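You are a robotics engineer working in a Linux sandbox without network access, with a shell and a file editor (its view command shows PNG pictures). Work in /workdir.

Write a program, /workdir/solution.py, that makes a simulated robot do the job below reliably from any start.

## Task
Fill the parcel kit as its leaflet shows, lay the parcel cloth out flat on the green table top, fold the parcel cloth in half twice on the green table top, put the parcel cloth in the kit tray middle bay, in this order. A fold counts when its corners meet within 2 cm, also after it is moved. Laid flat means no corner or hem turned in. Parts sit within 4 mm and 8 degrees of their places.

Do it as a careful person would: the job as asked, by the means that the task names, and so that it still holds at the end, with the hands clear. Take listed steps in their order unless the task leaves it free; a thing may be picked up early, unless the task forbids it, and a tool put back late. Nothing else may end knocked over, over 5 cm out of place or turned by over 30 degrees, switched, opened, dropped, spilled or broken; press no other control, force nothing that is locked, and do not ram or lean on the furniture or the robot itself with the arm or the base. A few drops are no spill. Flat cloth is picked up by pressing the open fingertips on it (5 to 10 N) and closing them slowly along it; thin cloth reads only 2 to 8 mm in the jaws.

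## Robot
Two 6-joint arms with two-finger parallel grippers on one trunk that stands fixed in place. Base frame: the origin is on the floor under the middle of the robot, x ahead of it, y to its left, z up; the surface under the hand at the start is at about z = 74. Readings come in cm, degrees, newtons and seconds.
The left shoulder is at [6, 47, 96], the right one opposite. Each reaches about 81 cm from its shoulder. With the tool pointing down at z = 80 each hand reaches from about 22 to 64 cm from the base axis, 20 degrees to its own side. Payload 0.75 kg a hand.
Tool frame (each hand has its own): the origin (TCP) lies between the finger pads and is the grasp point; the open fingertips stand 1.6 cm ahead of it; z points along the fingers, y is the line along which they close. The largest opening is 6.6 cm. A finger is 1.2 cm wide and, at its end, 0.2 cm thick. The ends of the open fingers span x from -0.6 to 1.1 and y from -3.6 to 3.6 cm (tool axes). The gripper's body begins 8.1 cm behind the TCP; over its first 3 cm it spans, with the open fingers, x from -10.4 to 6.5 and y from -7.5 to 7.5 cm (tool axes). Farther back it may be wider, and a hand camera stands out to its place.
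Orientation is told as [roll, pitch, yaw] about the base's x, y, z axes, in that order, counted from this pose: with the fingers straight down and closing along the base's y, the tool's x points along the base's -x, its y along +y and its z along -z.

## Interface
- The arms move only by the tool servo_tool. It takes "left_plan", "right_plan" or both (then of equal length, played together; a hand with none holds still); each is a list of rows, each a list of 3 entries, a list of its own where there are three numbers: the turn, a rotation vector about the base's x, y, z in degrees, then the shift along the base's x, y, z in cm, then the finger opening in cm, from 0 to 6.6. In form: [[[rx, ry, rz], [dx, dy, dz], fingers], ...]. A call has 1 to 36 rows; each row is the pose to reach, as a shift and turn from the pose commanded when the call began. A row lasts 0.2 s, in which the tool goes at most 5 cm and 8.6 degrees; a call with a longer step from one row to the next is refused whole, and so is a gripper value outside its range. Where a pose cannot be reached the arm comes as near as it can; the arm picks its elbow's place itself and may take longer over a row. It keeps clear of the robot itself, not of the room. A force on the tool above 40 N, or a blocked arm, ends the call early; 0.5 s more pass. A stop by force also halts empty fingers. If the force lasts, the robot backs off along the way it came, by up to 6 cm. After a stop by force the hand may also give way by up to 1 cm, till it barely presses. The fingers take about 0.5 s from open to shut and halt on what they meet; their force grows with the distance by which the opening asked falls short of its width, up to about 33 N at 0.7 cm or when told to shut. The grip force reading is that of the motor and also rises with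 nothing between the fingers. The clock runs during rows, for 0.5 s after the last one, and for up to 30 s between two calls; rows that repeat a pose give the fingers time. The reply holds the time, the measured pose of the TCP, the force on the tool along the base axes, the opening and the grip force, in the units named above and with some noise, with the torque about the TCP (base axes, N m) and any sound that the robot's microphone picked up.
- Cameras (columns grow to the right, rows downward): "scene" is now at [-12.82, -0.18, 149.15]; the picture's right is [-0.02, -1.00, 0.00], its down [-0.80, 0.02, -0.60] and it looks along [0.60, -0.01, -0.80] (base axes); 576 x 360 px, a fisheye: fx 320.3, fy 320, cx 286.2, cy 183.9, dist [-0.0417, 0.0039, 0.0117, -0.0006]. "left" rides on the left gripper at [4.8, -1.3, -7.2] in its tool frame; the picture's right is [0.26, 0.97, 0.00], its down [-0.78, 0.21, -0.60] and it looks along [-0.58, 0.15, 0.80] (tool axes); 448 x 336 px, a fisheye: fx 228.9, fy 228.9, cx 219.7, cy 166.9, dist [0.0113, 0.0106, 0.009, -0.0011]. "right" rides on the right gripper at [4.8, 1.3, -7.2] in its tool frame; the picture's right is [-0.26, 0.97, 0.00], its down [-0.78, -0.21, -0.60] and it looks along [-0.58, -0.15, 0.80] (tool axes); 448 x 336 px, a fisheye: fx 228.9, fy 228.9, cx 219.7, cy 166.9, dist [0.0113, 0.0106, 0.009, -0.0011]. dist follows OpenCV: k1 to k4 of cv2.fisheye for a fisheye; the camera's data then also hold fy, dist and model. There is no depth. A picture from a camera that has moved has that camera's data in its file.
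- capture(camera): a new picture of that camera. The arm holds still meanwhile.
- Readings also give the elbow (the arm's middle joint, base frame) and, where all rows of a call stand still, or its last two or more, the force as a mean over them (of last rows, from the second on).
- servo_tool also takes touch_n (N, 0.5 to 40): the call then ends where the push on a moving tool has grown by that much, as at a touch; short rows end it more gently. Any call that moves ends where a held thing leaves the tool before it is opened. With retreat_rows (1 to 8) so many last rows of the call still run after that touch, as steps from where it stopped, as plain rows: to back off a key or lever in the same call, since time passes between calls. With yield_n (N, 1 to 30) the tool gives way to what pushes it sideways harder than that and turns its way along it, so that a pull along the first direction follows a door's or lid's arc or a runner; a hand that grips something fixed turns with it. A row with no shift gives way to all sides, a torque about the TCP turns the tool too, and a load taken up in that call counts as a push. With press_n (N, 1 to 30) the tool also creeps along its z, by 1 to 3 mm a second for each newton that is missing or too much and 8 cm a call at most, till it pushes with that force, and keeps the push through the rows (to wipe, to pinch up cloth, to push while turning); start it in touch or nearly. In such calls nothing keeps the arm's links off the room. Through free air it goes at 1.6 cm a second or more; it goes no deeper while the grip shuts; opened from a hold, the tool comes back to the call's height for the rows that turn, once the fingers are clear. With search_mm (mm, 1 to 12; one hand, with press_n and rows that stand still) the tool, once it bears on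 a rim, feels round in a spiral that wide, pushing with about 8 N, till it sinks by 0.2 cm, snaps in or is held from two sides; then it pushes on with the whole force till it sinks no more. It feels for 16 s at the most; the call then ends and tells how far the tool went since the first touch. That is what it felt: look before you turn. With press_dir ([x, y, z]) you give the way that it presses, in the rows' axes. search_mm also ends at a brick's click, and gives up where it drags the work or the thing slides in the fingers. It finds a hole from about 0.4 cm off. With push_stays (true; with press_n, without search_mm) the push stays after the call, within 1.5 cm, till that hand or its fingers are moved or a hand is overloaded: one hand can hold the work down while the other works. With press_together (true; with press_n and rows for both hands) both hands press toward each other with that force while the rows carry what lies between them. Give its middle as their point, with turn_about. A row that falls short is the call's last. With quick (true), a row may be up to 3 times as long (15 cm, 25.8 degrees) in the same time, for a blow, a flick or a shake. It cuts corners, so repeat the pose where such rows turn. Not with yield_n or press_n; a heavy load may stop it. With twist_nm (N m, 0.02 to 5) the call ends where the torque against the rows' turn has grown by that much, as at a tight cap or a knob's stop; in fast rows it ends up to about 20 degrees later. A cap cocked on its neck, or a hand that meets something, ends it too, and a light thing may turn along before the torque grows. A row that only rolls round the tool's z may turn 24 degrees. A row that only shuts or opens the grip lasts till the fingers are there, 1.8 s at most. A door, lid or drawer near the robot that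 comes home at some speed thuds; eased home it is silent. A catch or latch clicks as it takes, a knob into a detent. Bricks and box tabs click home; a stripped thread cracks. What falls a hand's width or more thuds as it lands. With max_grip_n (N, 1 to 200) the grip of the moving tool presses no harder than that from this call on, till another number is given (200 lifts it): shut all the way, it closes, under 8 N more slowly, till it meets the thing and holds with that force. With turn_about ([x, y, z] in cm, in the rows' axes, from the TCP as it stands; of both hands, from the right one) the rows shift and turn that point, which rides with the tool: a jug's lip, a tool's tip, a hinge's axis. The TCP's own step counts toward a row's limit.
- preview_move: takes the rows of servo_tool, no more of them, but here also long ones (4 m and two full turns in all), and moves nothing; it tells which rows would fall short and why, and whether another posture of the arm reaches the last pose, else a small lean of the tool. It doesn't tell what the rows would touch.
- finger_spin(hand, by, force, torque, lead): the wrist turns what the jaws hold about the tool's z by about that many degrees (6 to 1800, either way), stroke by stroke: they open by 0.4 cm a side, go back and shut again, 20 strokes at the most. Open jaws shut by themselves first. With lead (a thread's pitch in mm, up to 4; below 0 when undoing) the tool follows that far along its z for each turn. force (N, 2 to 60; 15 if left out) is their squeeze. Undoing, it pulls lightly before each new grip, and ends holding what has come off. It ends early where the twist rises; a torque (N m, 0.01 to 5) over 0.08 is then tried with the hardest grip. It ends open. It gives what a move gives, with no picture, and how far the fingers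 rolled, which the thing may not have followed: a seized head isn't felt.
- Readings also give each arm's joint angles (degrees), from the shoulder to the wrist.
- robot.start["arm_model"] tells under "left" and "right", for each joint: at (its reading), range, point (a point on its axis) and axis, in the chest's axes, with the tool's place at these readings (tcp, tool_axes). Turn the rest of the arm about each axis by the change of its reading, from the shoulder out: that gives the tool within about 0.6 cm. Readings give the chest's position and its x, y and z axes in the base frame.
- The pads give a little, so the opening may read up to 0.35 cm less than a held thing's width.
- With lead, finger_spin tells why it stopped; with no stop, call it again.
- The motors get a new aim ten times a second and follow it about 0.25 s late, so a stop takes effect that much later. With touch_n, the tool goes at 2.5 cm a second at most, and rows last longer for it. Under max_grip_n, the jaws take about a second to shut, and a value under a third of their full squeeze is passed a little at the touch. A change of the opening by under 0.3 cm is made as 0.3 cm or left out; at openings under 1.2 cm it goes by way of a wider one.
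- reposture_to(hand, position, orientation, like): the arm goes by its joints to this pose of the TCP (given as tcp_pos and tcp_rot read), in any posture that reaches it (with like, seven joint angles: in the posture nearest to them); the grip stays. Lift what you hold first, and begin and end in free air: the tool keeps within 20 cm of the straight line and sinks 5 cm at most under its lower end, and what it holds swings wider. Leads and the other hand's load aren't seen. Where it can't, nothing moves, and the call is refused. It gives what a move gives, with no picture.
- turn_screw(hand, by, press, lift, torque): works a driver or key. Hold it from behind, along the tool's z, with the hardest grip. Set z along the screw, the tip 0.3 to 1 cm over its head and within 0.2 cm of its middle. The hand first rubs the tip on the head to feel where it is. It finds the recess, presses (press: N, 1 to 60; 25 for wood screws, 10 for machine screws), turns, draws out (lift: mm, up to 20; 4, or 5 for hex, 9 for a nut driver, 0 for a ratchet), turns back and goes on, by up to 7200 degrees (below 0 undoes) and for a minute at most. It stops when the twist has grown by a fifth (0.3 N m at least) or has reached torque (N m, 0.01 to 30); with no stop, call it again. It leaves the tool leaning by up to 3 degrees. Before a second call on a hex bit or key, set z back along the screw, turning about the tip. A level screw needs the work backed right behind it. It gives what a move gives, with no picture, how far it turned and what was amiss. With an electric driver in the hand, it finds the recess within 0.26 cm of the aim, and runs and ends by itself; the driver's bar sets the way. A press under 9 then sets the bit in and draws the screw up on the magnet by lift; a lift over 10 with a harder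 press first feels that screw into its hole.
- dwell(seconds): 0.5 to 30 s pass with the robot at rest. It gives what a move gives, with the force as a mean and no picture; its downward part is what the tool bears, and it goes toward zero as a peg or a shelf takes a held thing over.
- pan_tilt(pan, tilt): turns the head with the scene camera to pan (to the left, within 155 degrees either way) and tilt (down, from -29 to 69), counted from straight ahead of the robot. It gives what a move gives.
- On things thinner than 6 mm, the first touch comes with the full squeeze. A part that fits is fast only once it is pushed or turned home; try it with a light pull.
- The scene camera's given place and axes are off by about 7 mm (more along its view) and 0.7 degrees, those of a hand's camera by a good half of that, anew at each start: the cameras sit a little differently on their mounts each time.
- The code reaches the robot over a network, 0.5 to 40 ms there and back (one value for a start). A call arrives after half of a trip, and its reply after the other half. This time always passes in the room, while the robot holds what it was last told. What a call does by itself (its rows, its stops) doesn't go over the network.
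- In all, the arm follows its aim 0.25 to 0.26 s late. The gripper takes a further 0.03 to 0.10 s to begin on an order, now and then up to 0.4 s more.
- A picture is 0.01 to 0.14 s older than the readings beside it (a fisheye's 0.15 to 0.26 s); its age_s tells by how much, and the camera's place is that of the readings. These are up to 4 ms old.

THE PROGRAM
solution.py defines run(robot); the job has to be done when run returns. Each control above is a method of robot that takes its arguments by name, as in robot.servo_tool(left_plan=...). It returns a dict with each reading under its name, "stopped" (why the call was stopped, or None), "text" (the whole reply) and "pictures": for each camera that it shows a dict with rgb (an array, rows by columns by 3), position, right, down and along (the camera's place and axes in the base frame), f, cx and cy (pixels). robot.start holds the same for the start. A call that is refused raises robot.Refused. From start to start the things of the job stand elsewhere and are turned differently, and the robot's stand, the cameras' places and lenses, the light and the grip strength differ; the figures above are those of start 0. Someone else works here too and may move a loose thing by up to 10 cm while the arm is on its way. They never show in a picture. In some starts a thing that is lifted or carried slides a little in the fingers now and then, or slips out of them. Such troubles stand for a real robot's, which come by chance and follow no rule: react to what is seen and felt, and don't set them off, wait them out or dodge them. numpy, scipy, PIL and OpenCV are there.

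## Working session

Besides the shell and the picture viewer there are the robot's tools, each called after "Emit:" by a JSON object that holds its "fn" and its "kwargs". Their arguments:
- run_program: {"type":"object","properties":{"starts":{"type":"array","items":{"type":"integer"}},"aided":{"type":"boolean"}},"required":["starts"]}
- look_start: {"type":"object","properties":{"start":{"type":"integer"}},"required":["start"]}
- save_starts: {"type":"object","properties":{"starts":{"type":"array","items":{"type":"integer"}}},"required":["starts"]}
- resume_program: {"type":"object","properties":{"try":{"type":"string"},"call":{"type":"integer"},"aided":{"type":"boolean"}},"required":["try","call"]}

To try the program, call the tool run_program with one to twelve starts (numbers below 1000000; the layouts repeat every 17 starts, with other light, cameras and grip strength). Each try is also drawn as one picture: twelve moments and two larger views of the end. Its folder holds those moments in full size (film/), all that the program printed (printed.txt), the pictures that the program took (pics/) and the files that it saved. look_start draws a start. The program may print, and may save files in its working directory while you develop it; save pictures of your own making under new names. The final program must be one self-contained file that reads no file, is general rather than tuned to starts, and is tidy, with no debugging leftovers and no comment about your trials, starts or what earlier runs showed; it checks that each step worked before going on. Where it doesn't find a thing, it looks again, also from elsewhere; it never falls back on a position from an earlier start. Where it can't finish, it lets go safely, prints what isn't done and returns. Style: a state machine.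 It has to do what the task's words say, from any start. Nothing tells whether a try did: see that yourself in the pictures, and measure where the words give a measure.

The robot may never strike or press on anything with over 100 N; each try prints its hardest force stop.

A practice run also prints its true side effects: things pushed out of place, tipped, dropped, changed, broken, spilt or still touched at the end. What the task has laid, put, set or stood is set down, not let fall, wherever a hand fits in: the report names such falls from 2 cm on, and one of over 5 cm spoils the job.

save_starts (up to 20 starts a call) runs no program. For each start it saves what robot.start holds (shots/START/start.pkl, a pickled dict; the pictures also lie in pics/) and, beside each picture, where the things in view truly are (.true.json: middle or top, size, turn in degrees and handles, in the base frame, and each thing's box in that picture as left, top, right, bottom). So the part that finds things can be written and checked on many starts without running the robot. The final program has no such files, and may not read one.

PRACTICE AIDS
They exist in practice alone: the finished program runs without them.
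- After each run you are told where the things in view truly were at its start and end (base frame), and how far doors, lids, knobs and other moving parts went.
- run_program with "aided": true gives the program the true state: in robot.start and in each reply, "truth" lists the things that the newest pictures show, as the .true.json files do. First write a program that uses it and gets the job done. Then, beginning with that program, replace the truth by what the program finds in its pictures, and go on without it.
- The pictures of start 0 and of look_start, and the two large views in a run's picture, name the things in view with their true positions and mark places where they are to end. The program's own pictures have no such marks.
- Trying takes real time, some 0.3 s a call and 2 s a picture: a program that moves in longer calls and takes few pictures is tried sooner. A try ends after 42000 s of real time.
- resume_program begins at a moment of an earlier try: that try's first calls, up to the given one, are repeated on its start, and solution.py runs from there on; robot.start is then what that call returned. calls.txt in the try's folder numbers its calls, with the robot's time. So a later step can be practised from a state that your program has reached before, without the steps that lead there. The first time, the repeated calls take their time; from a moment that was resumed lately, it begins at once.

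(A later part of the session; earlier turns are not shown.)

View /workdir/pics/s0_scene.png

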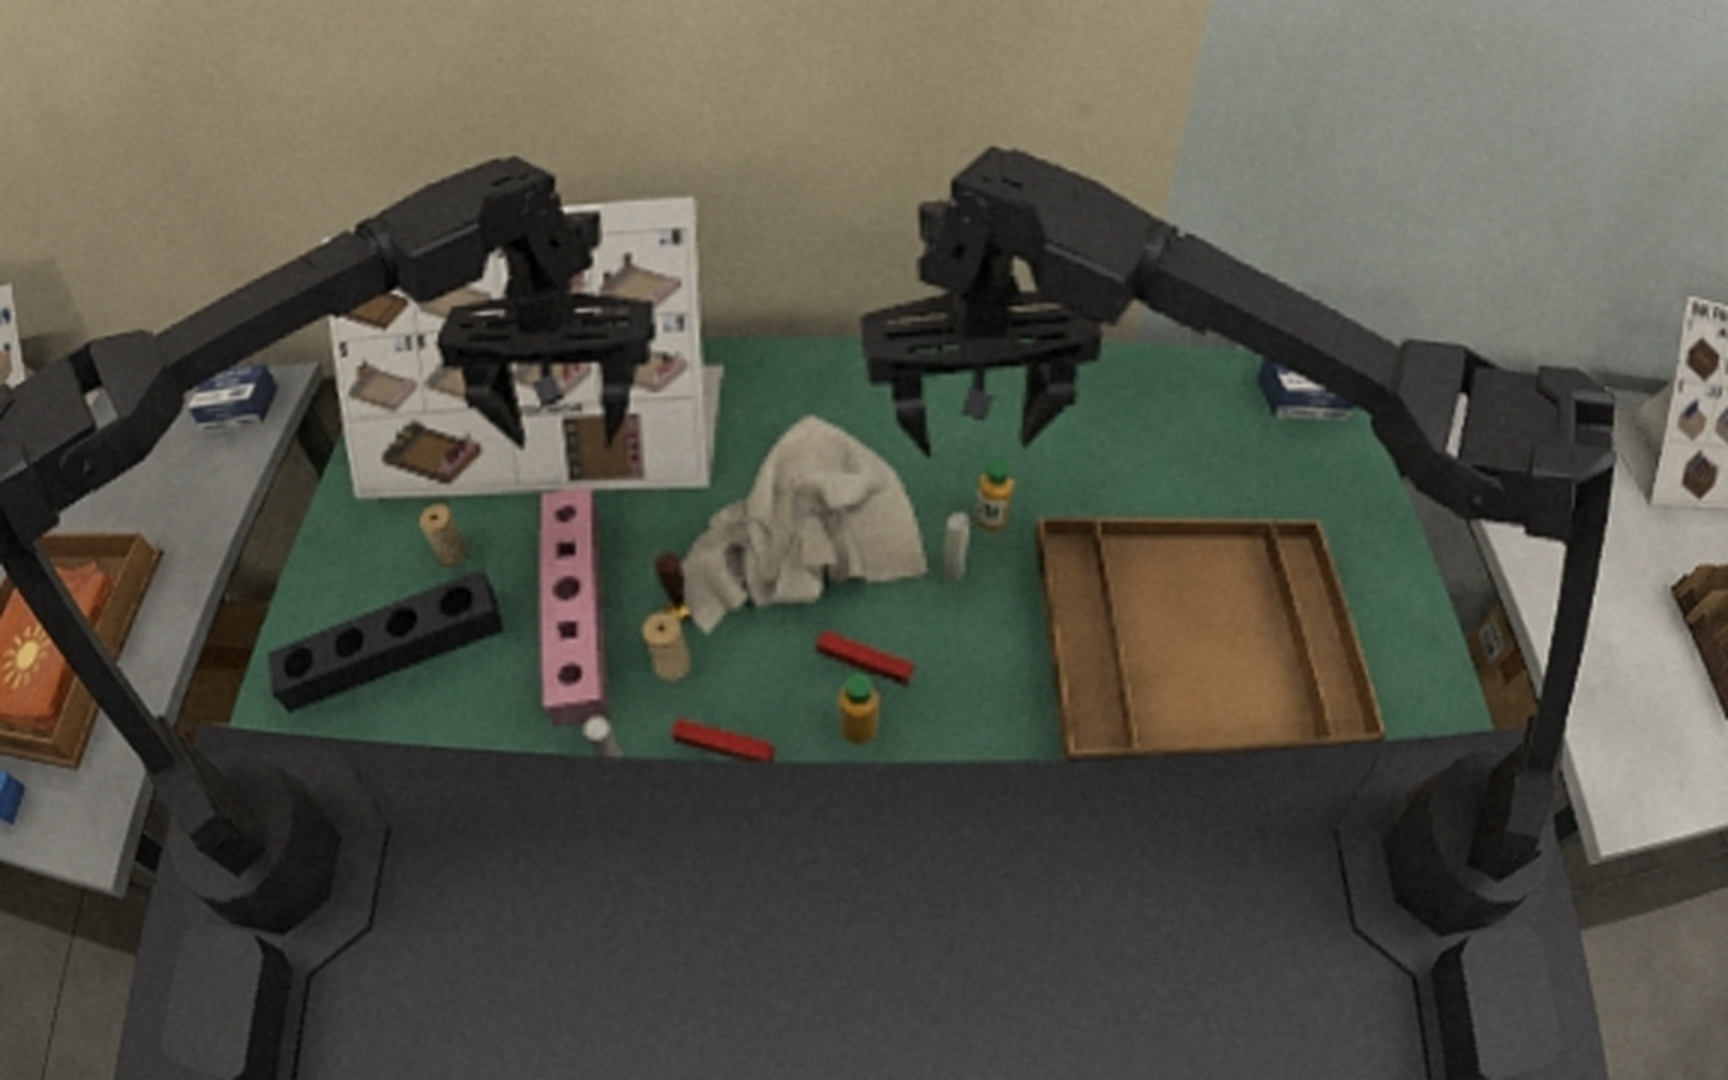

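View /workdir/pics/s0_left.png

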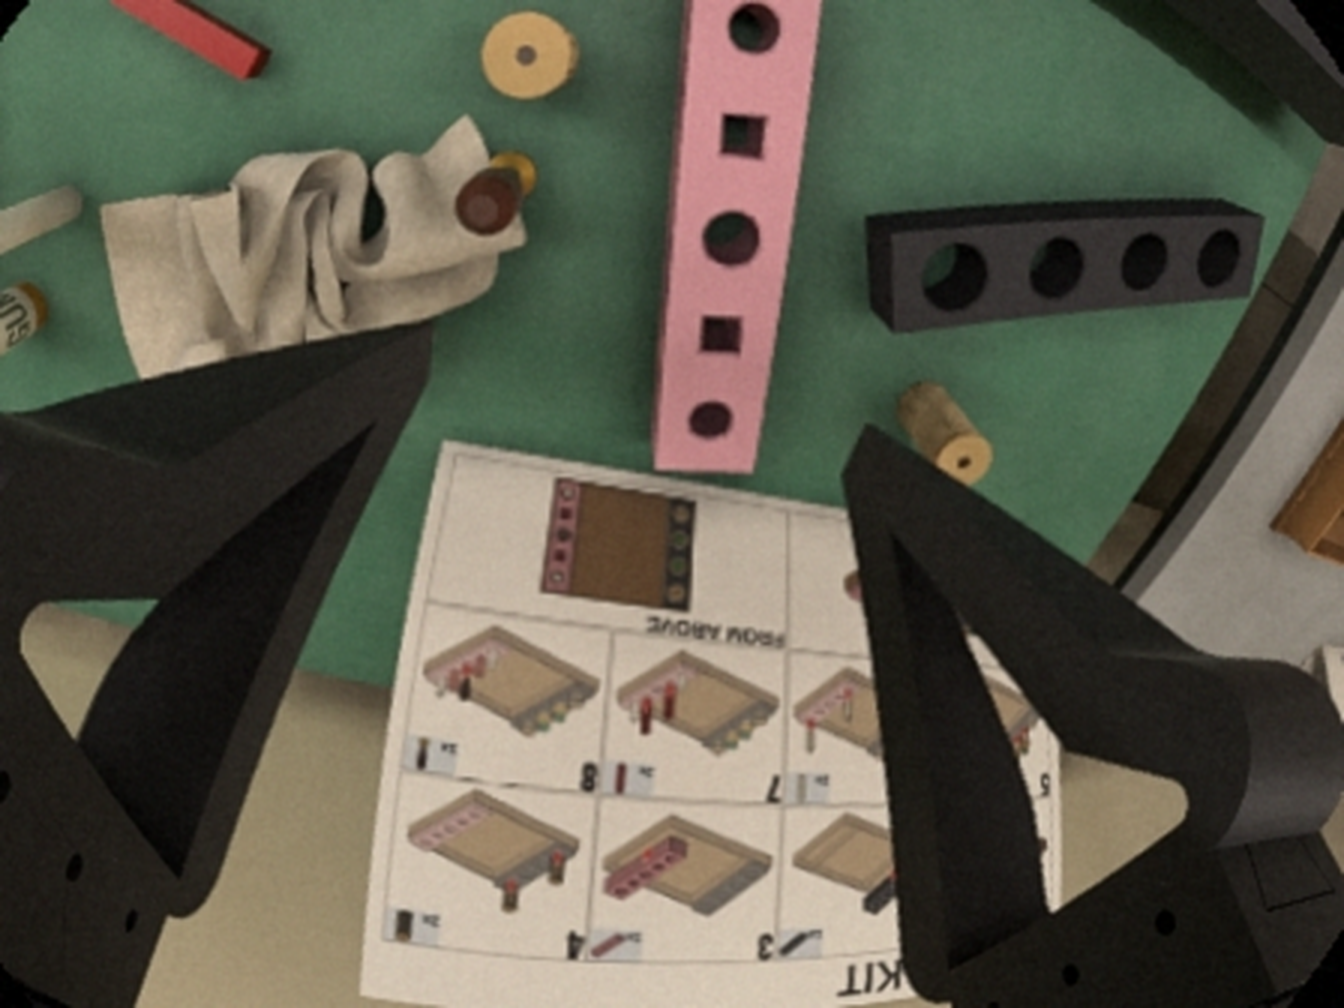

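```bash
cd /workdir; python3 -c "
from PIL import Image
import pickle
for k,rng in enumerate([range(1,7),range(7,13),range(13,17)]):
    W=Image.new('RGB',(960*2,480*3))
    for i,s in enumerate(rng):
        d=pickle.load(open(f'shots/{s}/start.pkl','rb'))
        im=Image.fromarray(d['pictures']['scene']['rgb']).crop((48,40,528,280)).resize((960,480),Image.LANCZOS)
        W.paste(im,((i%2)*960,(i//2)*480))
    W.save(f'pics/m{k}.png')
"
python3 - <<'E'
import json,pickle
for s in range(17):
    d=pickle.load(open(f'/workdir/shots/{s}/start.pkl','rb'))
    print('==',s,d['left_tcp_pos'],d['right_tcp_pos'],d['chest position'],d['head pan, tilt'],d['pictures']['scene']['position'], d['arm_model']['left']['point'][1])
    T={}
    for c in ['scene','left','right']:
        for t in json.load(open(f'/workdir/shots/{s}/pics/000_{c}.true.json'))['things']:
            T[(t['name'],str(t.get('centre',t.get('top'))))]=t
    for k in sorted(T):
        t=dict(T[k]); t.pop('box',None); t.pop('foot_top_z',None)
        print('  ',' '.join(str(v) for v in t.values()))
E
```

```text
== 0 [35.75, 21.62, 100.52] [34.2, -8.24, 101.73] [0.0, -0.01, 95.99] [-1.3, 53.1] [-12.82  -0.18 149.15] [6.0, 47.0, 0.0]
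   black foam block [31.9, 47.0, 76.0] [5.2, 24.8, 4.0] 25.0 0
   candle [20.9, 21.1, 78.2] [2.0, 2.0, 8.5] -86.0 0
   candle [42.1, -8.7, 78.2] [2.0, 2.0, 8.5] -118.0 0
   green table top [47.0, 0.0, 74.0] [128.0, 60.0] -90.0
   gum bottle [25.4, 0.3, 77.9] [3.2, 3.2, 7.9] 121.0 0
   gum bottle [49.0, -13.1, 77.9] [3.2, 3.2, 7.9] -147.0 0
   kit tray [34.0, -33.0, 75.5] [31.2, 25.8, 3.0] -90.0 0
   kit tray middle bay [34.0, -33.0, 74.4] [18.6, 24.6] -90.0
   parcel cloth [46.1, 7.1, 75.7] [[62.8, 6.5, 74.1], [40.3, 18.6, 76.4], [35.1, 14.5, 74.1], [50.9, -5.0, 74.1]] 79.3 [[35.1, 14.5, 74.1], [46.9, 14.5, 74.1], [61.2, 4.0, 74.1], [42.1, -6.3, 74.1]] 0.32
   parcel kit leaflet [62.2, 37.2, 87.3] [42.0, 19.3, 26.5] -89.0 0
   parcel seal [37.6, 17.2, 78.2] [2.4, 2.4, 8.5] 145.0 0
   pink foam block [37.4, 27.6, 76.0] [5.2, 24.8, 4.0] -78.0 0
   thread reel [31.7, 17.3, 77.1] [3.4, 3.4, 6.2] -95.0 0
   thread reel [44.3, 42.9, 77.1] [3.4, 3.4, 6.2] 8.0 0
   wax stick [23.5, 11.9, 74.8] [1.6, 1.6, 9.0] -105.0 90
   wax stick [32.1, -0.3, 74.8] [1.6, 1.6, 9.0] -114.0 90
== 1 [34.15, 9.08, 100.54] [41.15, -23.83, 101.58] [0.01, 0.0, 96.0] [3.8, 48.5] [-12.33   0.55 149.81] [6.0, 47.0, 0.0]
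   black foam block [43.3, 33.8, 76.0] [5.2, 24.8, 4.0] 112.0 0
   candle [48.0, 14.8, 78.2] [2.0, 2.0, 8.5] -116.0 0
   candle [49.1, -23.9, 78.2] [2.0, 2.0, 8.5] -61.0 0
   green table top [52.0, -10.0, 74.0] [128.0, 60.0] -90.0
   gum bottle [26.3, -19.1, 77.9] [3.2, 3.2, 7.9] 176.0 0
   gum bottle [61.9, 2.2, 77.9] [3.2, 3.2, 7.9] 175.0 0
   kit tray [39.0, -43.0, 75.5] [31.2, 25.8, 3.0] -90.0 0
   kit tray middle bay [39.0, -43.0, 74.4] [18.6, 24.6] -90.0
   parcel cloth [49.8, -8.8, 75.8] [[65.8, -10.6, 74.6], [41.9, -0.1, 74.4], [39.7, -5.3, 74.1], [56.6, -21.2, 74.8]] 79.2 [[39.7, -5.3, 74.1], [52.9, -4.4, 74.1], [65.2, -11.8, 74.1], [43.9, -18.6, 74.1]] 0.29
   parcel seal [43.2, -13.5, 78.2] [2.4, 2.4, 8.5] -95.0 0
   pink foam block [38.5, 21.0, 76.0] [5.2, 24.8, 4.0] -90.0 0
   thread reel [35.5, 4.4, 77.1] [3.4, 3.4, 6.2] -180.0 0
   thread reel [47.9, 7.9, 77.1] [3.4, 3.4, 6.2] 174.0 0
   wax stick [29.7, -11.0, 74.8] [1.6, 1.6, 9.0] -60.0 90
   wax stick [31.2, 2.0, 74.8] [1.6, 1.6, 9.0] -93.0 90
== 2 [34.01, 9.57, 98.78] [43.48, -28.36, 97.88] [-0.01, -0.01, 96.0] [-16.0, 68.8] [-15.04  -1.61 147.26] [6.0, 47.0, 0.0]
   black foam block [32.3, 42.0, 76.0] [5.2, 24.8, 4.0] 111.0 0
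   candle [33.8, 18.0, 78.2] [2.0, 2.0, 8.5] -54.0 0
   candle [40.1, -18.1, 78.2] [2.0, 2.0, 8.5] -63.0 0
   green table top [47.0, -5.0, 74.0] [128.0, 60.0] -90.0
   gum bottle [25.6, -10.5, 77.9] [3.2, 3.2, 7.9] -49.0 0
   gum bottle [32.4, 3.3, 77.9] [3.2, 3.2, 7.9] -4.0 0
   kit tray [34.0, -38.0, 75.5] [31.2, 25.8, 3.0] -90.0 0
   kit tray middle bay [34.0, -38.0, 74.4] [18.6, 24.6] -90.0
   parcel cloth [47.6, -1.3, 75.6] [[63.1, -4.7, 75.5], [51.6, 6.9, 74.1], [36.9, 3.0, 74.1], [43.6, -14.5, 74.3]] 79.4 [[36.9, 3.0, 74.1], [51.6, 6.9, 74.1], [60.7, -6.3, 74.1], [43.6, -14.5, 74.3]] 0.31
   parcel kit leaflet [61.5, 32.9, 87.3] [42.0, 19.3, 26.5] -91.0 0
   parcel seal [32.8, -9.0, 78.2] [2.4, 2.4, 8.5] -156.0 0
   pink foam block [33.7, 26.3, 76.0] [5.2, 24.8, 4.0] -101.0 0
   thread reel [33.6, 12.0, 77.1] [3.4, 3.4, 6.2] -100.0 0
   thread reel [40.3, 15.9, 77.1] [3.4, 3.4, 6.2] -24.0 0
   wax stick [21.4, 7.4, 74.8] [1.6, 1.6, 9.0] -69.0 90
   wax stick [27.4, 7.0, 74.8] [1.6, 1.6, 9.0] -98.0 90
== 3 [34.96, 4.98, 102.37] [38.73, -41.74, 99.11] [-0.0, 0.01, 96.0] [2.4, 68.8] [-14.82   0.25 147.26] [6.0, 47.0, 0.0]
   black foam block [38.5, 30.0, 76.0] [5.2, 24.8, 4.0] -82.0 0
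   candle [24.9, 7.0, 78.2] [2.0, 2.0, 8.5] -88.0 0
   candle [34.7, -28.9, 78.2] [2.0, 2.0, 8.5] -58.0 0
   green table top [47.0, -15.0, 74.0] [128.0, 60.0] -90.0
   gum bottle [25.3, -24.5, 77.9] [3.2, 3.2, 7.9] 9.0 0
   gum bottle [35.8, -22.2, 77.9] [3.2, 3.2, 7.9] -14.0 0
   kit tray [34.0, -48.0, 75.5] [31.2, 25.8, 3.0] -90.0 0
   kit tray middle bay [34.0, -48.0, 74.4] [18.6, 24.6] -90.0
   parcel cloth [48.1, -9.7, 75.9] [[65.4, -6.2, 74.1], [38.1, -0.4, 74.8], [46.7, -25.4, 74.1], [58.8, -20.7, 74.4]] 80.6 [[36.3, -4.2, 74.1], [50.5, -5.1, 74.1], [65.4, -6.2, 74.1], [46.7, -25.4, 74.1]] 0.35
   parcel kit leaflet [63.7, 20.5, 87.3] [42.0, 19.3, 26.5] -90.0 0
   parcel seal [35.0, -13.2, 78.2] [2.4, 2.4, 8.5] -97.0 0
   pink foam block [33.2, 17.3, 76.0] [5.2, 24.8, 4.0] -87.0 0
   thread reel [36.3, 5.9, 77.1] [3.4, 3.4, 6.2] 78.0 0
   thread reel [50.0, 10.5, 77.1] [3.4, 3.4, 6.2] -76.0 0
   wax stick [20.5, -5.8, 74.8] [1.6, 1.6, 9.0] -104.0 90
   wax stick [29.3, -1.7, 74.8] [1.6, 1.6, 9.0] -125.0 90
== 4 [28.85, 0.54, 94.75] [34.56, -31.18, 107.83] [-0.02, 0.01, 96.0] [-13.4, 44.2] [-12.16  -2.04 150.45] [6.0, 47.0, 0.0]
   black foam block [34.6, 28.5, 76.0] [5.2, 24.8, 4.0] -29.0 0
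   candle [31.5, 3.2, 78.2] [2.0, 2.0, 8.5] -71.0 0
   candle [36.1, -27.7, 78.2] [2.0, 2.0, 8.5] -84.0 0
   green table top [52.0, -20.0, 74.0] [128.0, 60.0] -90.0
   gum bottle [24.9, -26.0, 77.9] [3.2, 3.2, 7.9] -90.0 0
   gum bottle [37.6, -17.0, 77.9] [3.2, 3.2, 7.9] 96.0 0
   kit tray [39.0, -53.0, 75.5] [31.2, 25.8, 3.0] -90.0 0
   kit tray middle bay [39.0, -53.0, 74.4] [18.6, 24.6] -90.0
   parcel cloth [53.4, -18.7, 75.8] [[66.8, -24.7, 74.1], [70.0, -16.6, 74.1], [44.1, -11.0, 74.1], [50.0, -32.6, 74.2]] 79.1 [[43.5, -16.7, 74.1], [53.2, -10.1, 74.1], [69.5, -18.0, 74.1], [50.0, -32.6, 74.2]] 0.32
   parcel kit leaflet [68.7, 14.4, 87.3] [42.0, 19.3, 26.5] -92.0 0
   parcel seal [44.0, -33.3, 78.2] [2.4, 2.4, 8.5] 18.0 0
   pink foam block [44.1, 10.7, 76.0] [5.2, 24.8, 4.0] 91.0 0
   thread reel [36.7, -10.2, 77.1] [3.4, 3.4, 6.2] -113.0 0
   thread reel [46.1, -0.2, 77.1] [3.4, 3.4, 6.2] 143.0 0
   wax stick [28.0, -5.2, 74.8] [1.6, 1.6, 9.0] -84.0 90
   wax stick [30.2, -17.0, 74.8] [1.6, 1.6, 9.0] -86.0 90
== 5 [28.78, -1.5, 96.81] [33.96, -31.68, 102.44] [0.01, 0.0, 95.99] [-21.1, 52.4] [-13.27  -2.86 149.24] [6.0, 47.0, 0.0]
   black foam block [33.0, 23.9, 76.0] [5.2, 24.8, 4.0] -80.0 0
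   candle [27.1, -5.0, 78.2] [2.0, 2.0, 8.5] -80.0 0
   candle [28.3, -17.1, 78.2] [2.0, 2.0, 8.5] -99.0 0
   green table top [47.0, -15.0, 74.0] [128.0, 60.0] -90.0
   gum bottle [22.6, -16.5, 77.9] [3.2, 3.2, 7.9] -58.0 0
   gum bottle [24.3, -25.6, 77.9] [3.2, 3.2, 7.9] 27.0 0
   kit tray [34.0, -48.0, 75.5] [31.2, 25.8, 3.0] -90.0 0
   kit tray middle bay [34.0, -48.0, 74.4] [18.6, 24.6] -90.0
   parcel cloth [46.9, -6.4, 76.0] [[62.5, -7.7, 75.5], [41.2, 2.3, 74.1], [37.2, -3.4, 74.1], [55.8, -17.9, 76.1]] 79.8 [[37.2, -3.4, 74.1], [48.6, 1.3, 75.8], [61.5, -9.3, 74.1], [43.2, -18.3, 74.1]] 0.27
   parcel kit leaflet [59.1, 18.5, 87.3] [42.0, 19.3, 26.5] -94.0 0
   parcel seal [38.4, -29.4, 78.2] [2.4, 2.4, 8.5] 10.0 0
   pink foam block [32.8, 12.7, 76.0] [5.2, 24.8, 4.0] -84.0 0
   thread reel [30.7, 2.5, 77.1] [3.4, 3.4, 6.2] 83.0 0
   thread reel [37.9, 34.9, 77.1] [3.4, 3.4, 6.2] 47.0 0
   wax stick [20.2, -2.3, 74.8] [1.6, 1.6, 9.0] -81.0 90
   wax stick [32.7, -18.0, 74.8] [1.6, 1.6, 9.0] -103.0 90
== 6 [28.18, 6.44, 106.85] [35.09, -22.68, 104.9] [-0.01, -0.01, 96.0] [22.4, 61.4] [-14.32   2.62 148.07] [6.0, 47.0, 0.0]
   black foam block [35.0, 28.9, 76.0] [5.2, 24.8, 4.0] -90.0 0
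   candle [40.0, 5.7, 78.2] [2.0, 2.0, 8.5] -70.0 0
   candle [41.2, -16.3, 78.2] [2.0, 2.0, 8.5] -77.0 0
   green table top [52.0, -10.0, 74.0] [128.0, 60.0] -90.0
   gum bottle [34.2, -12.4, 77.9] [3.2, 3.2, 7.9] -114.0 0
   gum bottle [37.3, -2.6, 77.9] [3.2, 3.2, 7.9] -96.0 0
   kit tray [39.0, -43.0, 75.5] [31.2, 25.8, 3.0] -90.0 0
   kit tray middle bay [39.0, -43.0, 74.4] [18.6, 24.6] -90.0
   parcel cloth [49.4, -9.0, 75.7] [[65.0, -10.4, 74.1], [44.0, 1.3, 74.7], [43.3, -20.0, 74.1], [54.3, -22.5, 74.8]] 79.2 [[41.0, -3.5, 74.1], [54.0, -3.9, 74.2], [65.0, -10.4, 74.1], [43.3, -20.0, 74.1]] 0.3
   parcel seal [25.0, -13.8, 78.2] [2.4, 2.4, 8.5] -7.0 0
   pink foam block [36.2, 20.6, 76.0] [5.2, 24.8, 4.0] -90.0 0
   thread reel [30.2, 9.5, 77.1] [3.4, 3.4, 6.2] 5.0 0
   thread reel [43.5, 13.3, 77.1] [3.4, 3.4, 6.2] 149.0 0
   wax stick [26.4, -4.1, 74.8] [1.6, 1.6, 9.0] -55.0 90
   wax stick [32.9, -0.4, 74.8] [1.6, 1.6, 9.0] -92.0 90
== 7 [34.08, 9.17, 100.02] [37.6, -18.11, 99.03] [-0.0, -0.0, 96.0] [0.3, 68.8] [-1.4820e+01  4.0000e-02  1.4725e+02] [6.0, 47.0, 0.0]
   black foam block [29.1, 43.4, 76.0] [5.2, 24.8, 4.0] -23.0 0
   candle [33.5, 19.4, 78.2] [2.0, 2.0, 8.5] -105.0 0
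   candle [37.6, -15.5, 78.2] [2.0, 2.0, 8.5] -77.0 0
   green table top [47.0, -5.0, 74.0] [128.0, 60.0] -90.0
   gum bottle [24.6, -5.7, 77.9] [3.2, 3.2, 7.9] -103.0 0
   gum bottle [32.5, 9.8, 77.9] [3.2, 3.2, 7.9] 120.0 0
   kit tray [34.0, -38.0, 75.5] [31.2, 25.8, 3.0] -90.0 0
   kit tray middle bay [34.0, -38.0, 74.4] [18.6, 24.6] -90.0
   parcel cloth [48.6, -4.1, 75.6] [[64.7, -8.1, 75.4], [42.1, 6.2, 74.9], [37.7, 1.0, 74.1], [52.6, -18.1, 74.1]] 78.8 [[37.7, 1.0, 74.1], [50.1, 1.9, 74.4], [61.8, -9.3, 74.1], [43.9, -18.6, 74.1]] 0.32
   parcel seal [28.1, -11.7, 78.2] [2.4, 2.4, 8.5] -44.0 0
   pink foam block [34.2, 25.1, 76.0] [5.2, 24.8, 4.0] -90.0 0
   thread reel [40.8, 12.4, 77.1] [3.4, 3.4, 6.2] 98.0 0
   thread reel [59.7, 11.6, 77.1] [3.4, 3.4, 6.2] 127.0 0
   wax stick [26.3, 6.8, 74.8] [1.6, 1.6, 9.0] -66.0 90
   wax stick [33.8, -7.0, 74.8] [1.6, 1.6, 9.0] -110.0 90
== 8 [33.94, 9.8, 97.12] [36.82, -28.75, 105.46] [0.02, 0.01, 96.0] [-14.0, 60.7] [-13.92  -1.69 148.16] [6.0, 47.0, 0.0]
   black foam block [35.0, 38.0, 76.0] [5.2, 24.8, 4.0] 32.0 0
   candle [40.1, -20.9, 78.2] [2.0, 2.0, 8.5] -104.0 0
   candle [45.5, 5.7, 78.2] [2.0, 2.0, 8.5] -79.0 0
   green table top [52.0, -10.0, 74.0] [128.0, 60.0] -90.0
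   gum bottle [37.3, -5.2, 77.9] [3.2, 3.2, 7.9] 167.0 0
   gum bottle [38.2, -13.3, 77.9] [3.2, 3.2, 7.9] 168.0 0
   kit tray [39.0, -43.0, 75.5] [31.2, 25.8, 3.0] -90.0 0
   kit tray middle bay [39.0, -43.0, 74.4] [18.6, 24.6] -90.0
   parcel cloth [52.0, -4.2, 75.8] [[63.3, -13.2, 74.1], [65.3, -2.0, 75.1], [42.4, 4.7, 74.8], [47.4, -17.0, 74.1]] 80.5 [[41.2, 0.7, 74.1], [51.9, 5.8, 74.3], [65.0, -7.2, 74.1], [47.4, -17.0, 74.1]] 0.34
   parcel kit leaflet [64.7, 27.3, 87.3] [42.0, 19.3, 26.5] -96.0 0
   parcel seal [55.1, -20.4, 78.2] [2.4, 2.4, 8.5] -175.0 0
   pink foam block [38.5, 21.0, 76.0] [5.2, 24.8, 4.0] -90.0 0
   thread reel [27.2, 13.0, 77.1] [3.4, 3.4, 6.2] 141.0 0
   thread reel [35.9, 1.5, 77.1] [3.4, 3.4, 6.2] 98.0 0
   wax stick [29.9, 2.7, 74.8] [1.6, 1.6, 9.0] -86.0 90
   wax stick [30.3, -12.7, 74.8] [1.6, 1.6, 9.0] -109.0 90
== 9 [34.14, 8.96, 98.17] [41.77, -26.72, 97.87] [-0.01, 0.02, 96.0] [-15.0, 55.6] [-13.35  -1.97 148.81] [6.0, 47.0, 0.0]
   black foam block [39.8, 39.0, 76.0] [5.2, 24.8, 4.0] -128.0 0
   candle [25.7, 10.6, 78.2] [2.0, 2.0, 8.5] -56.0 0
   candle [41.1, -24.7, 78.2] [2.0, 2.0, 8.5] -102.0 0
   green table top [52.0, -10.0, 74.0] [128.0, 60.0] -90.0
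   gum bottle [37.4, -6.2, 77.9] [3.2, 3.2, 7.9] 77.0 0
   gum bottle [50.2, -22.4, 77.9] [3.2, 3.2, 7.9] 64.0 0
   kit tray [39.0, -43.0, 75.5] [31.2, 25.8, 3.0] -90.0 0
   kit tray middle bay [39.0, -43.0, 74.4] [18.6, 24.6] -90.0
   parcel cloth [48.9, -4.5, 75.9] [[64.4, -4.8, 75.5], [41.1, 4.0, 74.6], [46.3, -16.3, 74.1], [59.8, -14.3, 76.3]] 79.6 [[39.8, -1.4, 74.1], [52.1, 0.6, 74.1], [63.4, -6.4, 74.1], [46.3, -16.3, 74.1]] 0.28
   parcel kit leaflet [66.9, 23.3, 87.3] [42.0, 19.3, 26.5] -86.0 0
   parcel seal [40.7, -17.0, 78.2] [2.4, 2.4, 8.5] -89.0 0
   pink foam block [40.4, 19.7, 76.0] [5.2, 24.8, 4.0] -96.0 0
   thread reel [41.6, 9.4, 77.1] [3.4, 3.4, 6.2] 179.0 0
   thread reel [48.9, 9.9, 77.1] [3.4, 3.4, 6.2] 78.0 0
   wax stick [25.2, -4.3, 74.8] [1.6, 1.6, 9.0] -90.0 90
   wax stick [32.6, 2.6, 74.8] [1.6, 1.6, 9.0] -96.0 90
== 10 [38.59, 15.79, 94.88] [32.16, -14.54, 102.56] [-0.01, -0.01, 95.99] [-15.7, 62.6] [-14.22  -1.81 147.94] [6.0, 47.0, 0.0]
   black foam block [36.9, 42.2, 76.0] [5.2, 24.8, 4.0] -90.0 0
   candle [28.4, 18.7, 78.2] [2.0, 2.0, 8.5] -121.0 0
   candle [30.5, -17.2, 78.2] [2.0, 2.0, 8.5] -72.0 0
   green table top [47.0, -5.0, 74.0] [128.0, 60.0] -90.0
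   gum bottle [22.5, -8.9, 77.9] [3.2, 3.2, 7.9] -84.0 0
   gum bottle [34.9, -7.2, 77.9] [3.2, 3.2, 7.9] -25.0 0
   kit tray [34.0, -38.0, 75.5] [31.2, 25.8, 3.0] -90.0 0
   kit tray middle bay [34.0, -38.0, 74.4] [18.6, 24.6] -90.0
   parcel cloth [46.1, -1.8, 75.7] [[61.7, -7.2, 76.2], [48.1, 6.7, 74.6], [37.9, 8.1, 74.9], [39.8, -15.1, 74.1]] 78.9 [[36.4, 4.2, 74.1], [49.3, 4.1, 74.1], [62.0, -5.9, 74.1], [39.8, -15.1, 74.1]] 0.34
   parcel kit leaflet [64.6, 28.2, 87.3] [42.0, 19.3, 26.5] -89.0 0
   parcel seal [37.1, -13.6, 78.2] [2.4, 2.4, 8.5] -10.0 0
   pink foam block [40.4, 28.0, 76.0] [5.2, 24.8, 4.0] -75.0 0
   thread reel [33.0, 11.0, 77.1] [3.4, 3.4, 6.2] -89.0 0
   thread reel [39.2, 11.1, 77.1] [3.4, 3.4, 6.2] -3.0 0
   wax stick [20.1, 1.2, 74.8] [1.6, 1.6, 9.0] -77.0 90
   wax stick [26.3, 2.9, 74.8] [1.6, 1.6, 9.0] -93.0 90
== 11 [34.88, 5.45, 102.33] [35.95, -21.25, 104.36] [0.0, 0.01, 96.02] [-2.6, 42.8] [-11.81  -0.41 150.66] [6.0, 47.0, 0.0]
   black foam block [33.5, 30.0, 76.0] [5.2, 24.8, 4.0] -90.0 0
   candle [27.5, 9.8, 78.2] [2.0, 2.0, 8.5] -103.0 0
   candle [37.5, -10.3, 78.2] [2.0, 2.0, 8.5] -121.0 0
   green table top [47.0, -10.0, 74.0] [128.0, 60.0] -90.0
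   gum bottle [29.4, -13.0, 77.9] [3.2, 3.2, 7.9] -72.0 0
   gum bottle [45.1, 9.7, 77.9] [3.2, 3.2, 7.9] -1.0 0
   kit tray [34.0, -43.0, 75.5] [31.2, 25.8, 3.0] -90.0 0
   kit tray middle bay [34.0, -43.0, 74.4] [18.6, 24.6] -90.0
   parcel cloth [46.1, -7.1, 75.7] [[62.5, -6.7, 74.1], [39.6, 3.6, 74.4], [37.3, -7.6, 75.2], [55.0, -18.7, 76.1]] 79.6 [[36.6, -1.2, 74.1], [50.0, -3.1, 74.1], [62.5, -6.7, 74.1], [42.9, -20.1, 74.1]] 0.31
   parcel kit leaflet [62.6, 28.1, 87.3] [42.0, 19.3, 26.5] -96.0 0
   parcel seal [41.6, -20.5, 78.2] [2.4, 2.4, 8.5] -51.0 0
   pink foam block [36.2, 21.1, 76.0] [5.2, 24.8, 4.0] 98.0 0
   thread reel [24.0, 37.1, 77.1] [3.4, 3.4, 6.2] -99.0 0
   thread reel [32.5, 5.2, 77.1] [3.4, 3.4, 6.2] -93.0 0
   wax stick [21.8, 3.1, 74.8] [1.6, 1.6, 9.0] -106.0 90
   wax stick [27.5, -4.1, 74.8] [1.6, 1.6, 9.0] -104.0 90
== 12 [34.46, 7.38, 98.02] [42.91, -30.32, 98.69] [0.01, -0.01, 96.0] [17.1, 68.5] [-15.03   1.75 147.29] [6.0, 47.0, 0.0]
   black foam block [45.0, 39.2, 76.0] [5.2, 24.8, 4.0] -116.0 0
   candle [38.4, -19.1, 78.2] [2.0, 2.0, 8.5] -88.0 0
   candle [40.6, 12.1, 78.2] [2.0, 2.0, 8.5] -106.0 0
   green table top [52.0, -10.0, 74.0] [128.0, 60.0] -90.0
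   gum bottle [25.1, -11.0, 77.9] [3.2, 3.2, 7.9] -71.0 0
   gum bottle [31.2, 15.9, 77.9] [3.2, 3.2, 7.9] 106.0 0
   kit tray [39.0, -43.0, 75.5] [31.2, 25.8, 3.0] -90.0 0
   kit tray middle bay [39.0, -43.0, 74.4] [18.6, 24.6] -90.0
   parcel cloth [54.6, -5.9, 75.7] [[70.0, -11.5, 75.4], [49.9, 5.6, 74.1], [46.3, -10.6, 75.4], [58.4, -19.7, 74.1]] 79.1 [[46.3, 1.2, 74.1], [58.4, -0.5, 74.1], [68.8, -11.8, 74.1], [47.3, -19.0, 74.1]] 0.33
   parcel kit leaflet [69.0, 31.0, 87.3] [42.0, 19.3, 26.5] -91.0 0
   parcel seal [50.5, -19.6, 78.2] [2.4, 2.4, 8.5] -143.0 0
   pink foam block [42.1, 23.9, 76.0] [5.2, 24.8, 4.0] 91.0 0
   thread reel [30.2, 8.1, 77.1] [3.4, 3.4, 6.2] 162.0 0
   thread reel [48.7, 12.5, 77.1] [3.4, 3.4, 6.2] -43.0 0
   wax stick [33.3, -5.6, 74.8] [1.6, 1.6, 9.0] -87.0 90
   wax stick [37.6, 1.9, 74.8] [1.6, 1.6, 9.0] -92.0 90
== 13 [35.14, 2.83, 97.01] [31.27, -33.61, 102.37] [0.01, -0.01, 96.0] [-10.9, 65.4] [-14.45  -1.2  147.62] [6.0, 47.0, 0.0]
   black foam block [35.4, 33.7, 76.0] [5.2, 24.8, 4.0] -70.0 0
   candle [27.2, 9.4, 78.2] [2.0, 2.0, 8.5] -64.0 0
   candle [30.4, -28.2, 78.2] [2.0, 2.0, 8.5] -122.0 0
   green table top [47.0, -15.0, 74.0] [128.0, 60.0] -90.0
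   gum bottle [21.7, -17.8, 77.9] [3.2, 3.2, 7.9] -96.0 0
   gum bottle [31.2, -15.9, 77.9] [3.2, 3.2, 7.9] -68.0 0
   kit tray [34.0, -48.0, 75.5] [31.2, 25.8, 3.0] -90.0 0
   kit tray middle bay [34.0, -48.0, 74.4] [18.6, 24.6] -90.0
   parcel cloth [49.3, -12.6, 75.8] [[65.0, -17.2, 75.4], [42.0, -2.1, 74.2], [40.0, -7.3, 74.1], [52.2, -27.3, 74.4]] 79.4 [[40.0, -7.3, 74.1], [52.5, -7.7, 74.1], [62.2, -18.0, 74.1], [47.2, -25.0, 74.1]] 0.32
   parcel kit leaflet [62.7, 26.8, 87.3] [42.0, 19.3, 26.5] -91.0 0
   parcel seal [47.2, -26.3, 78.2] [2.4, 2.4, 8.5] -16.0 0
   pink foam block [34.2, 15.3, 76.0] [5.2, 24.8, 4.0] -90.0 0
   thread reel [23.3, 3.3, 77.1] [3.4, 3.4, 6.2] -104.0 0
   thread reel [40.5, 2.3, 77.1] [3.4, 3.4, 6.2] 10.0 0
   wax stick [24.2, -9.3, 74.8] [1.6, 1.6, 9.0] -98.0 90
   wax stick [28.6, -3.6, 74.8] [1.6, 1.6, 9.0] -95.0 90
== 14 [35.02, 4.65, 100.47] [34.82, -23.15, 107.5] [-0.01, -0.02, 96.0] [7.2, 68.8] [-14.86   0.74 147.26] [6.0, 47.0, 0.0]
   black foam block [33.9, 39.2, 76.0] [5.2, 24.8, 4.0] -18.0 0
   candle [30.2, 11.3, 78.2] [2.0, 2.0, 8.5] -57.0 0
   candle [37.7, -18.5, 78.2] [2.0, 2.0, 8.5] -79.0 0
   green table top [52.0, -10.0, 74.0] [128.0, 60.0] -90.0
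   gum bottle [40.6, -11.8, 77.9] [3.2, 3.2, 7.9] 53.0 0
   gum bottle [50.0, -21.5, 77.9] [3.2, 3.2, 7.9] 114.0 0
   kit tray [39.0, -43.0, 75.5] [31.2, 25.8, 3.0] -90.0 0
   kit tray middle bay [39.0, -43.0, 74.4] [18.6, 24.6] -90.0
   parcel cloth [45.9, -5.6, 75.7] [[62.4, -4.8, 74.1], [39.5, 4.0, 74.1], [40.7, -17.6, 74.4], [55.2, -17.3, 75.1]] 79.6 [[37.1, -0.6, 74.1], [49.9, 1.9, 75.1], [62.4, -4.8, 74.1], [40.7, -17.6, 74.4]] 0.31
   parcel kit leaflet [67.7, 24.4, 87.3] [42.0, 19.3, 26.5] -91.0 0
   parcel seal [26.5, -23.3, 78.2] [2.4, 2.4, 8.5] -70.0 0
   pink foam block [40.1, 20.0, 76.0] [5.2, 24.8, 4.0] -93.0 0
   thread reel [35.8, 2.8, 77.1] [3.4, 3.4, 6.2] 96.0 0
   thread reel [50.4, 6.5, 77.1] [3.4, 3.4, 6.2] 137.0 0
   wax stick [29.9, -12.8, 74.8] [1.6, 1.6, 9.0] -119.0 90
   wax stick [30.3, -1.2, 74.8] [1.6, 1.6, 9.0] -88.0 90
== 15 [28.72, 3.55, 105.85] [34.13, -36.2, 98.88] [0.01, -0.0, 96.0] [5.6, 52.0] [-12.72   0.79 149.3 ] [6.0, 47.0, 0.0]
   black foam block [33.5, 23.7, 76.0] [5.2, 24.8, 4.0] -89.0 0
   candle [23.2, 2.6, 78.2] [2.0, 2.0, 8.5] -62.0 0
   candle [39.1, -19.0, 78.2] [2.0, 2.0, 8.5] -69.0 0
   green table top [47.0, -15.0, 74.0] [128.0, 60.0] -90.0
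   gum bottle [21.9, 7.8, 77.9] [3.2, 3.2, 7.9] -46.0 0
   gum bottle [38.7, -25.7, 77.9] [3.2, 3.2, 7.9] 80.0 0
   kit tray [34.0, -48.0, 75.5] [31.2, 25.8, 3.0] -90.0 0
   kit tray middle bay [34.0, -48.0, 74.4] [18.6, 24.6] -90.0
   parcel cloth [43.3, -11.6, 75.9] [[59.2, -13.2, 75.4], [36.4, -3.0, 74.8], [33.7, -7.9, 74.1], [47.7, -23.3, 74.1]] 79.2 [[33.7, -7.9, 74.1], [47.0, -3.4, 74.3], [58.7, -14.0, 74.1], [45.5, -15.8, 75.9]] 0.26
   parcel seal [45.1, -27.8, 78.2] [2.4, 2.4, 8.5] 179.0 0
   pink foam block [33.8, 16.5, 76.0] [5.2, 24.8, 4.0] -91.0 0
   thread reel [43.5, 37.5, 77.1] [3.4, 3.4, 6.2] -130.0 0
   thread reel [44.3, 1.6, 77.1] [3.4, 3.4, 6.2] -8.0 0
   wax stick [20.0, -5.3, 74.8] [1.6, 1.6, 9.0] -95.0 90
   wax stick [29.5, -16.0, 74.8] [1.6, 1.6, 9.0] -128.0 90
== 16 [35.03, 4.52, 101.44] [35.19, -22.63, 107.43] [0.0, 0.02, 95.99] [-9.8, 35.7] [-11.41  -1.61 151.8 ] [6.0, 47.0, 0.0]
   black foam block [38.9, 38.5, 76.0] [5.2, 24.8, 4.0] 119.0 0
   candle [34.9, -9.0, 78.2] [2.0, 2.0, 8.5] -121.0 0
   candle [39.2, 7.7, 78.2] [2.0, 2.0, 8.5] -85.0 0
   green table top [52.0, -10.0, 74.0] [128.0, 60.0] -90.0
   gum bottle [35.3, -15.6, 77.9] [3.2, 3.2, 7.9] -76.0 0
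   gum bottle [42.1, -21.8, 77.9] [3.2, 3.2, 7.9] 29.0 0
   kit tray [39.0, -43.0, 75.5] [31.2, 25.8, 3.0] -90.0 0
   kit tray middle bay [39.0, -43.0, 74.4] [18.6, 24.6] -90.0
   parcel cloth [50.7, -5.8, 75.7] [[64.1, -13.6, 74.2], [53.7, 2.6, 74.8], [42.8, 2.5, 74.7], [46.8, -19.1, 74.1]] 79.1 [[41.7, -1.6, 74.1], [53.7, 2.6, 74.8], [65.0, -8.8, 74.1], [46.8, -19.1, 74.1]] 0.3
   parcel kit leaflet [68.6, 26.5, 87.3] [42.0, 19.3, 26.5] -87.0 0
   parcel seal [44.9, 10.1, 78.2] [2.4, 2.4, 8.5] 86.0 0
   pink foam block [39.6, 18.9, 76.0] [5.2, 24.8, 4.0] -91.0 0
   thread reel [28.8, -19.0, 77.1] [3.4, 3.4, 6.2] -137.0 0
   thread reel [51.1, 12.4, 77.1] [3.4, 3.4, 6.2] -103.0 0
   wax stick [25.3, 2.3, 74.8] [1.6, 1.6, 9.0] -101.0 90
   wax stick [33.5, 4.5, 74.8] [1.6, 1.6, 9.0] -89.0 90
```

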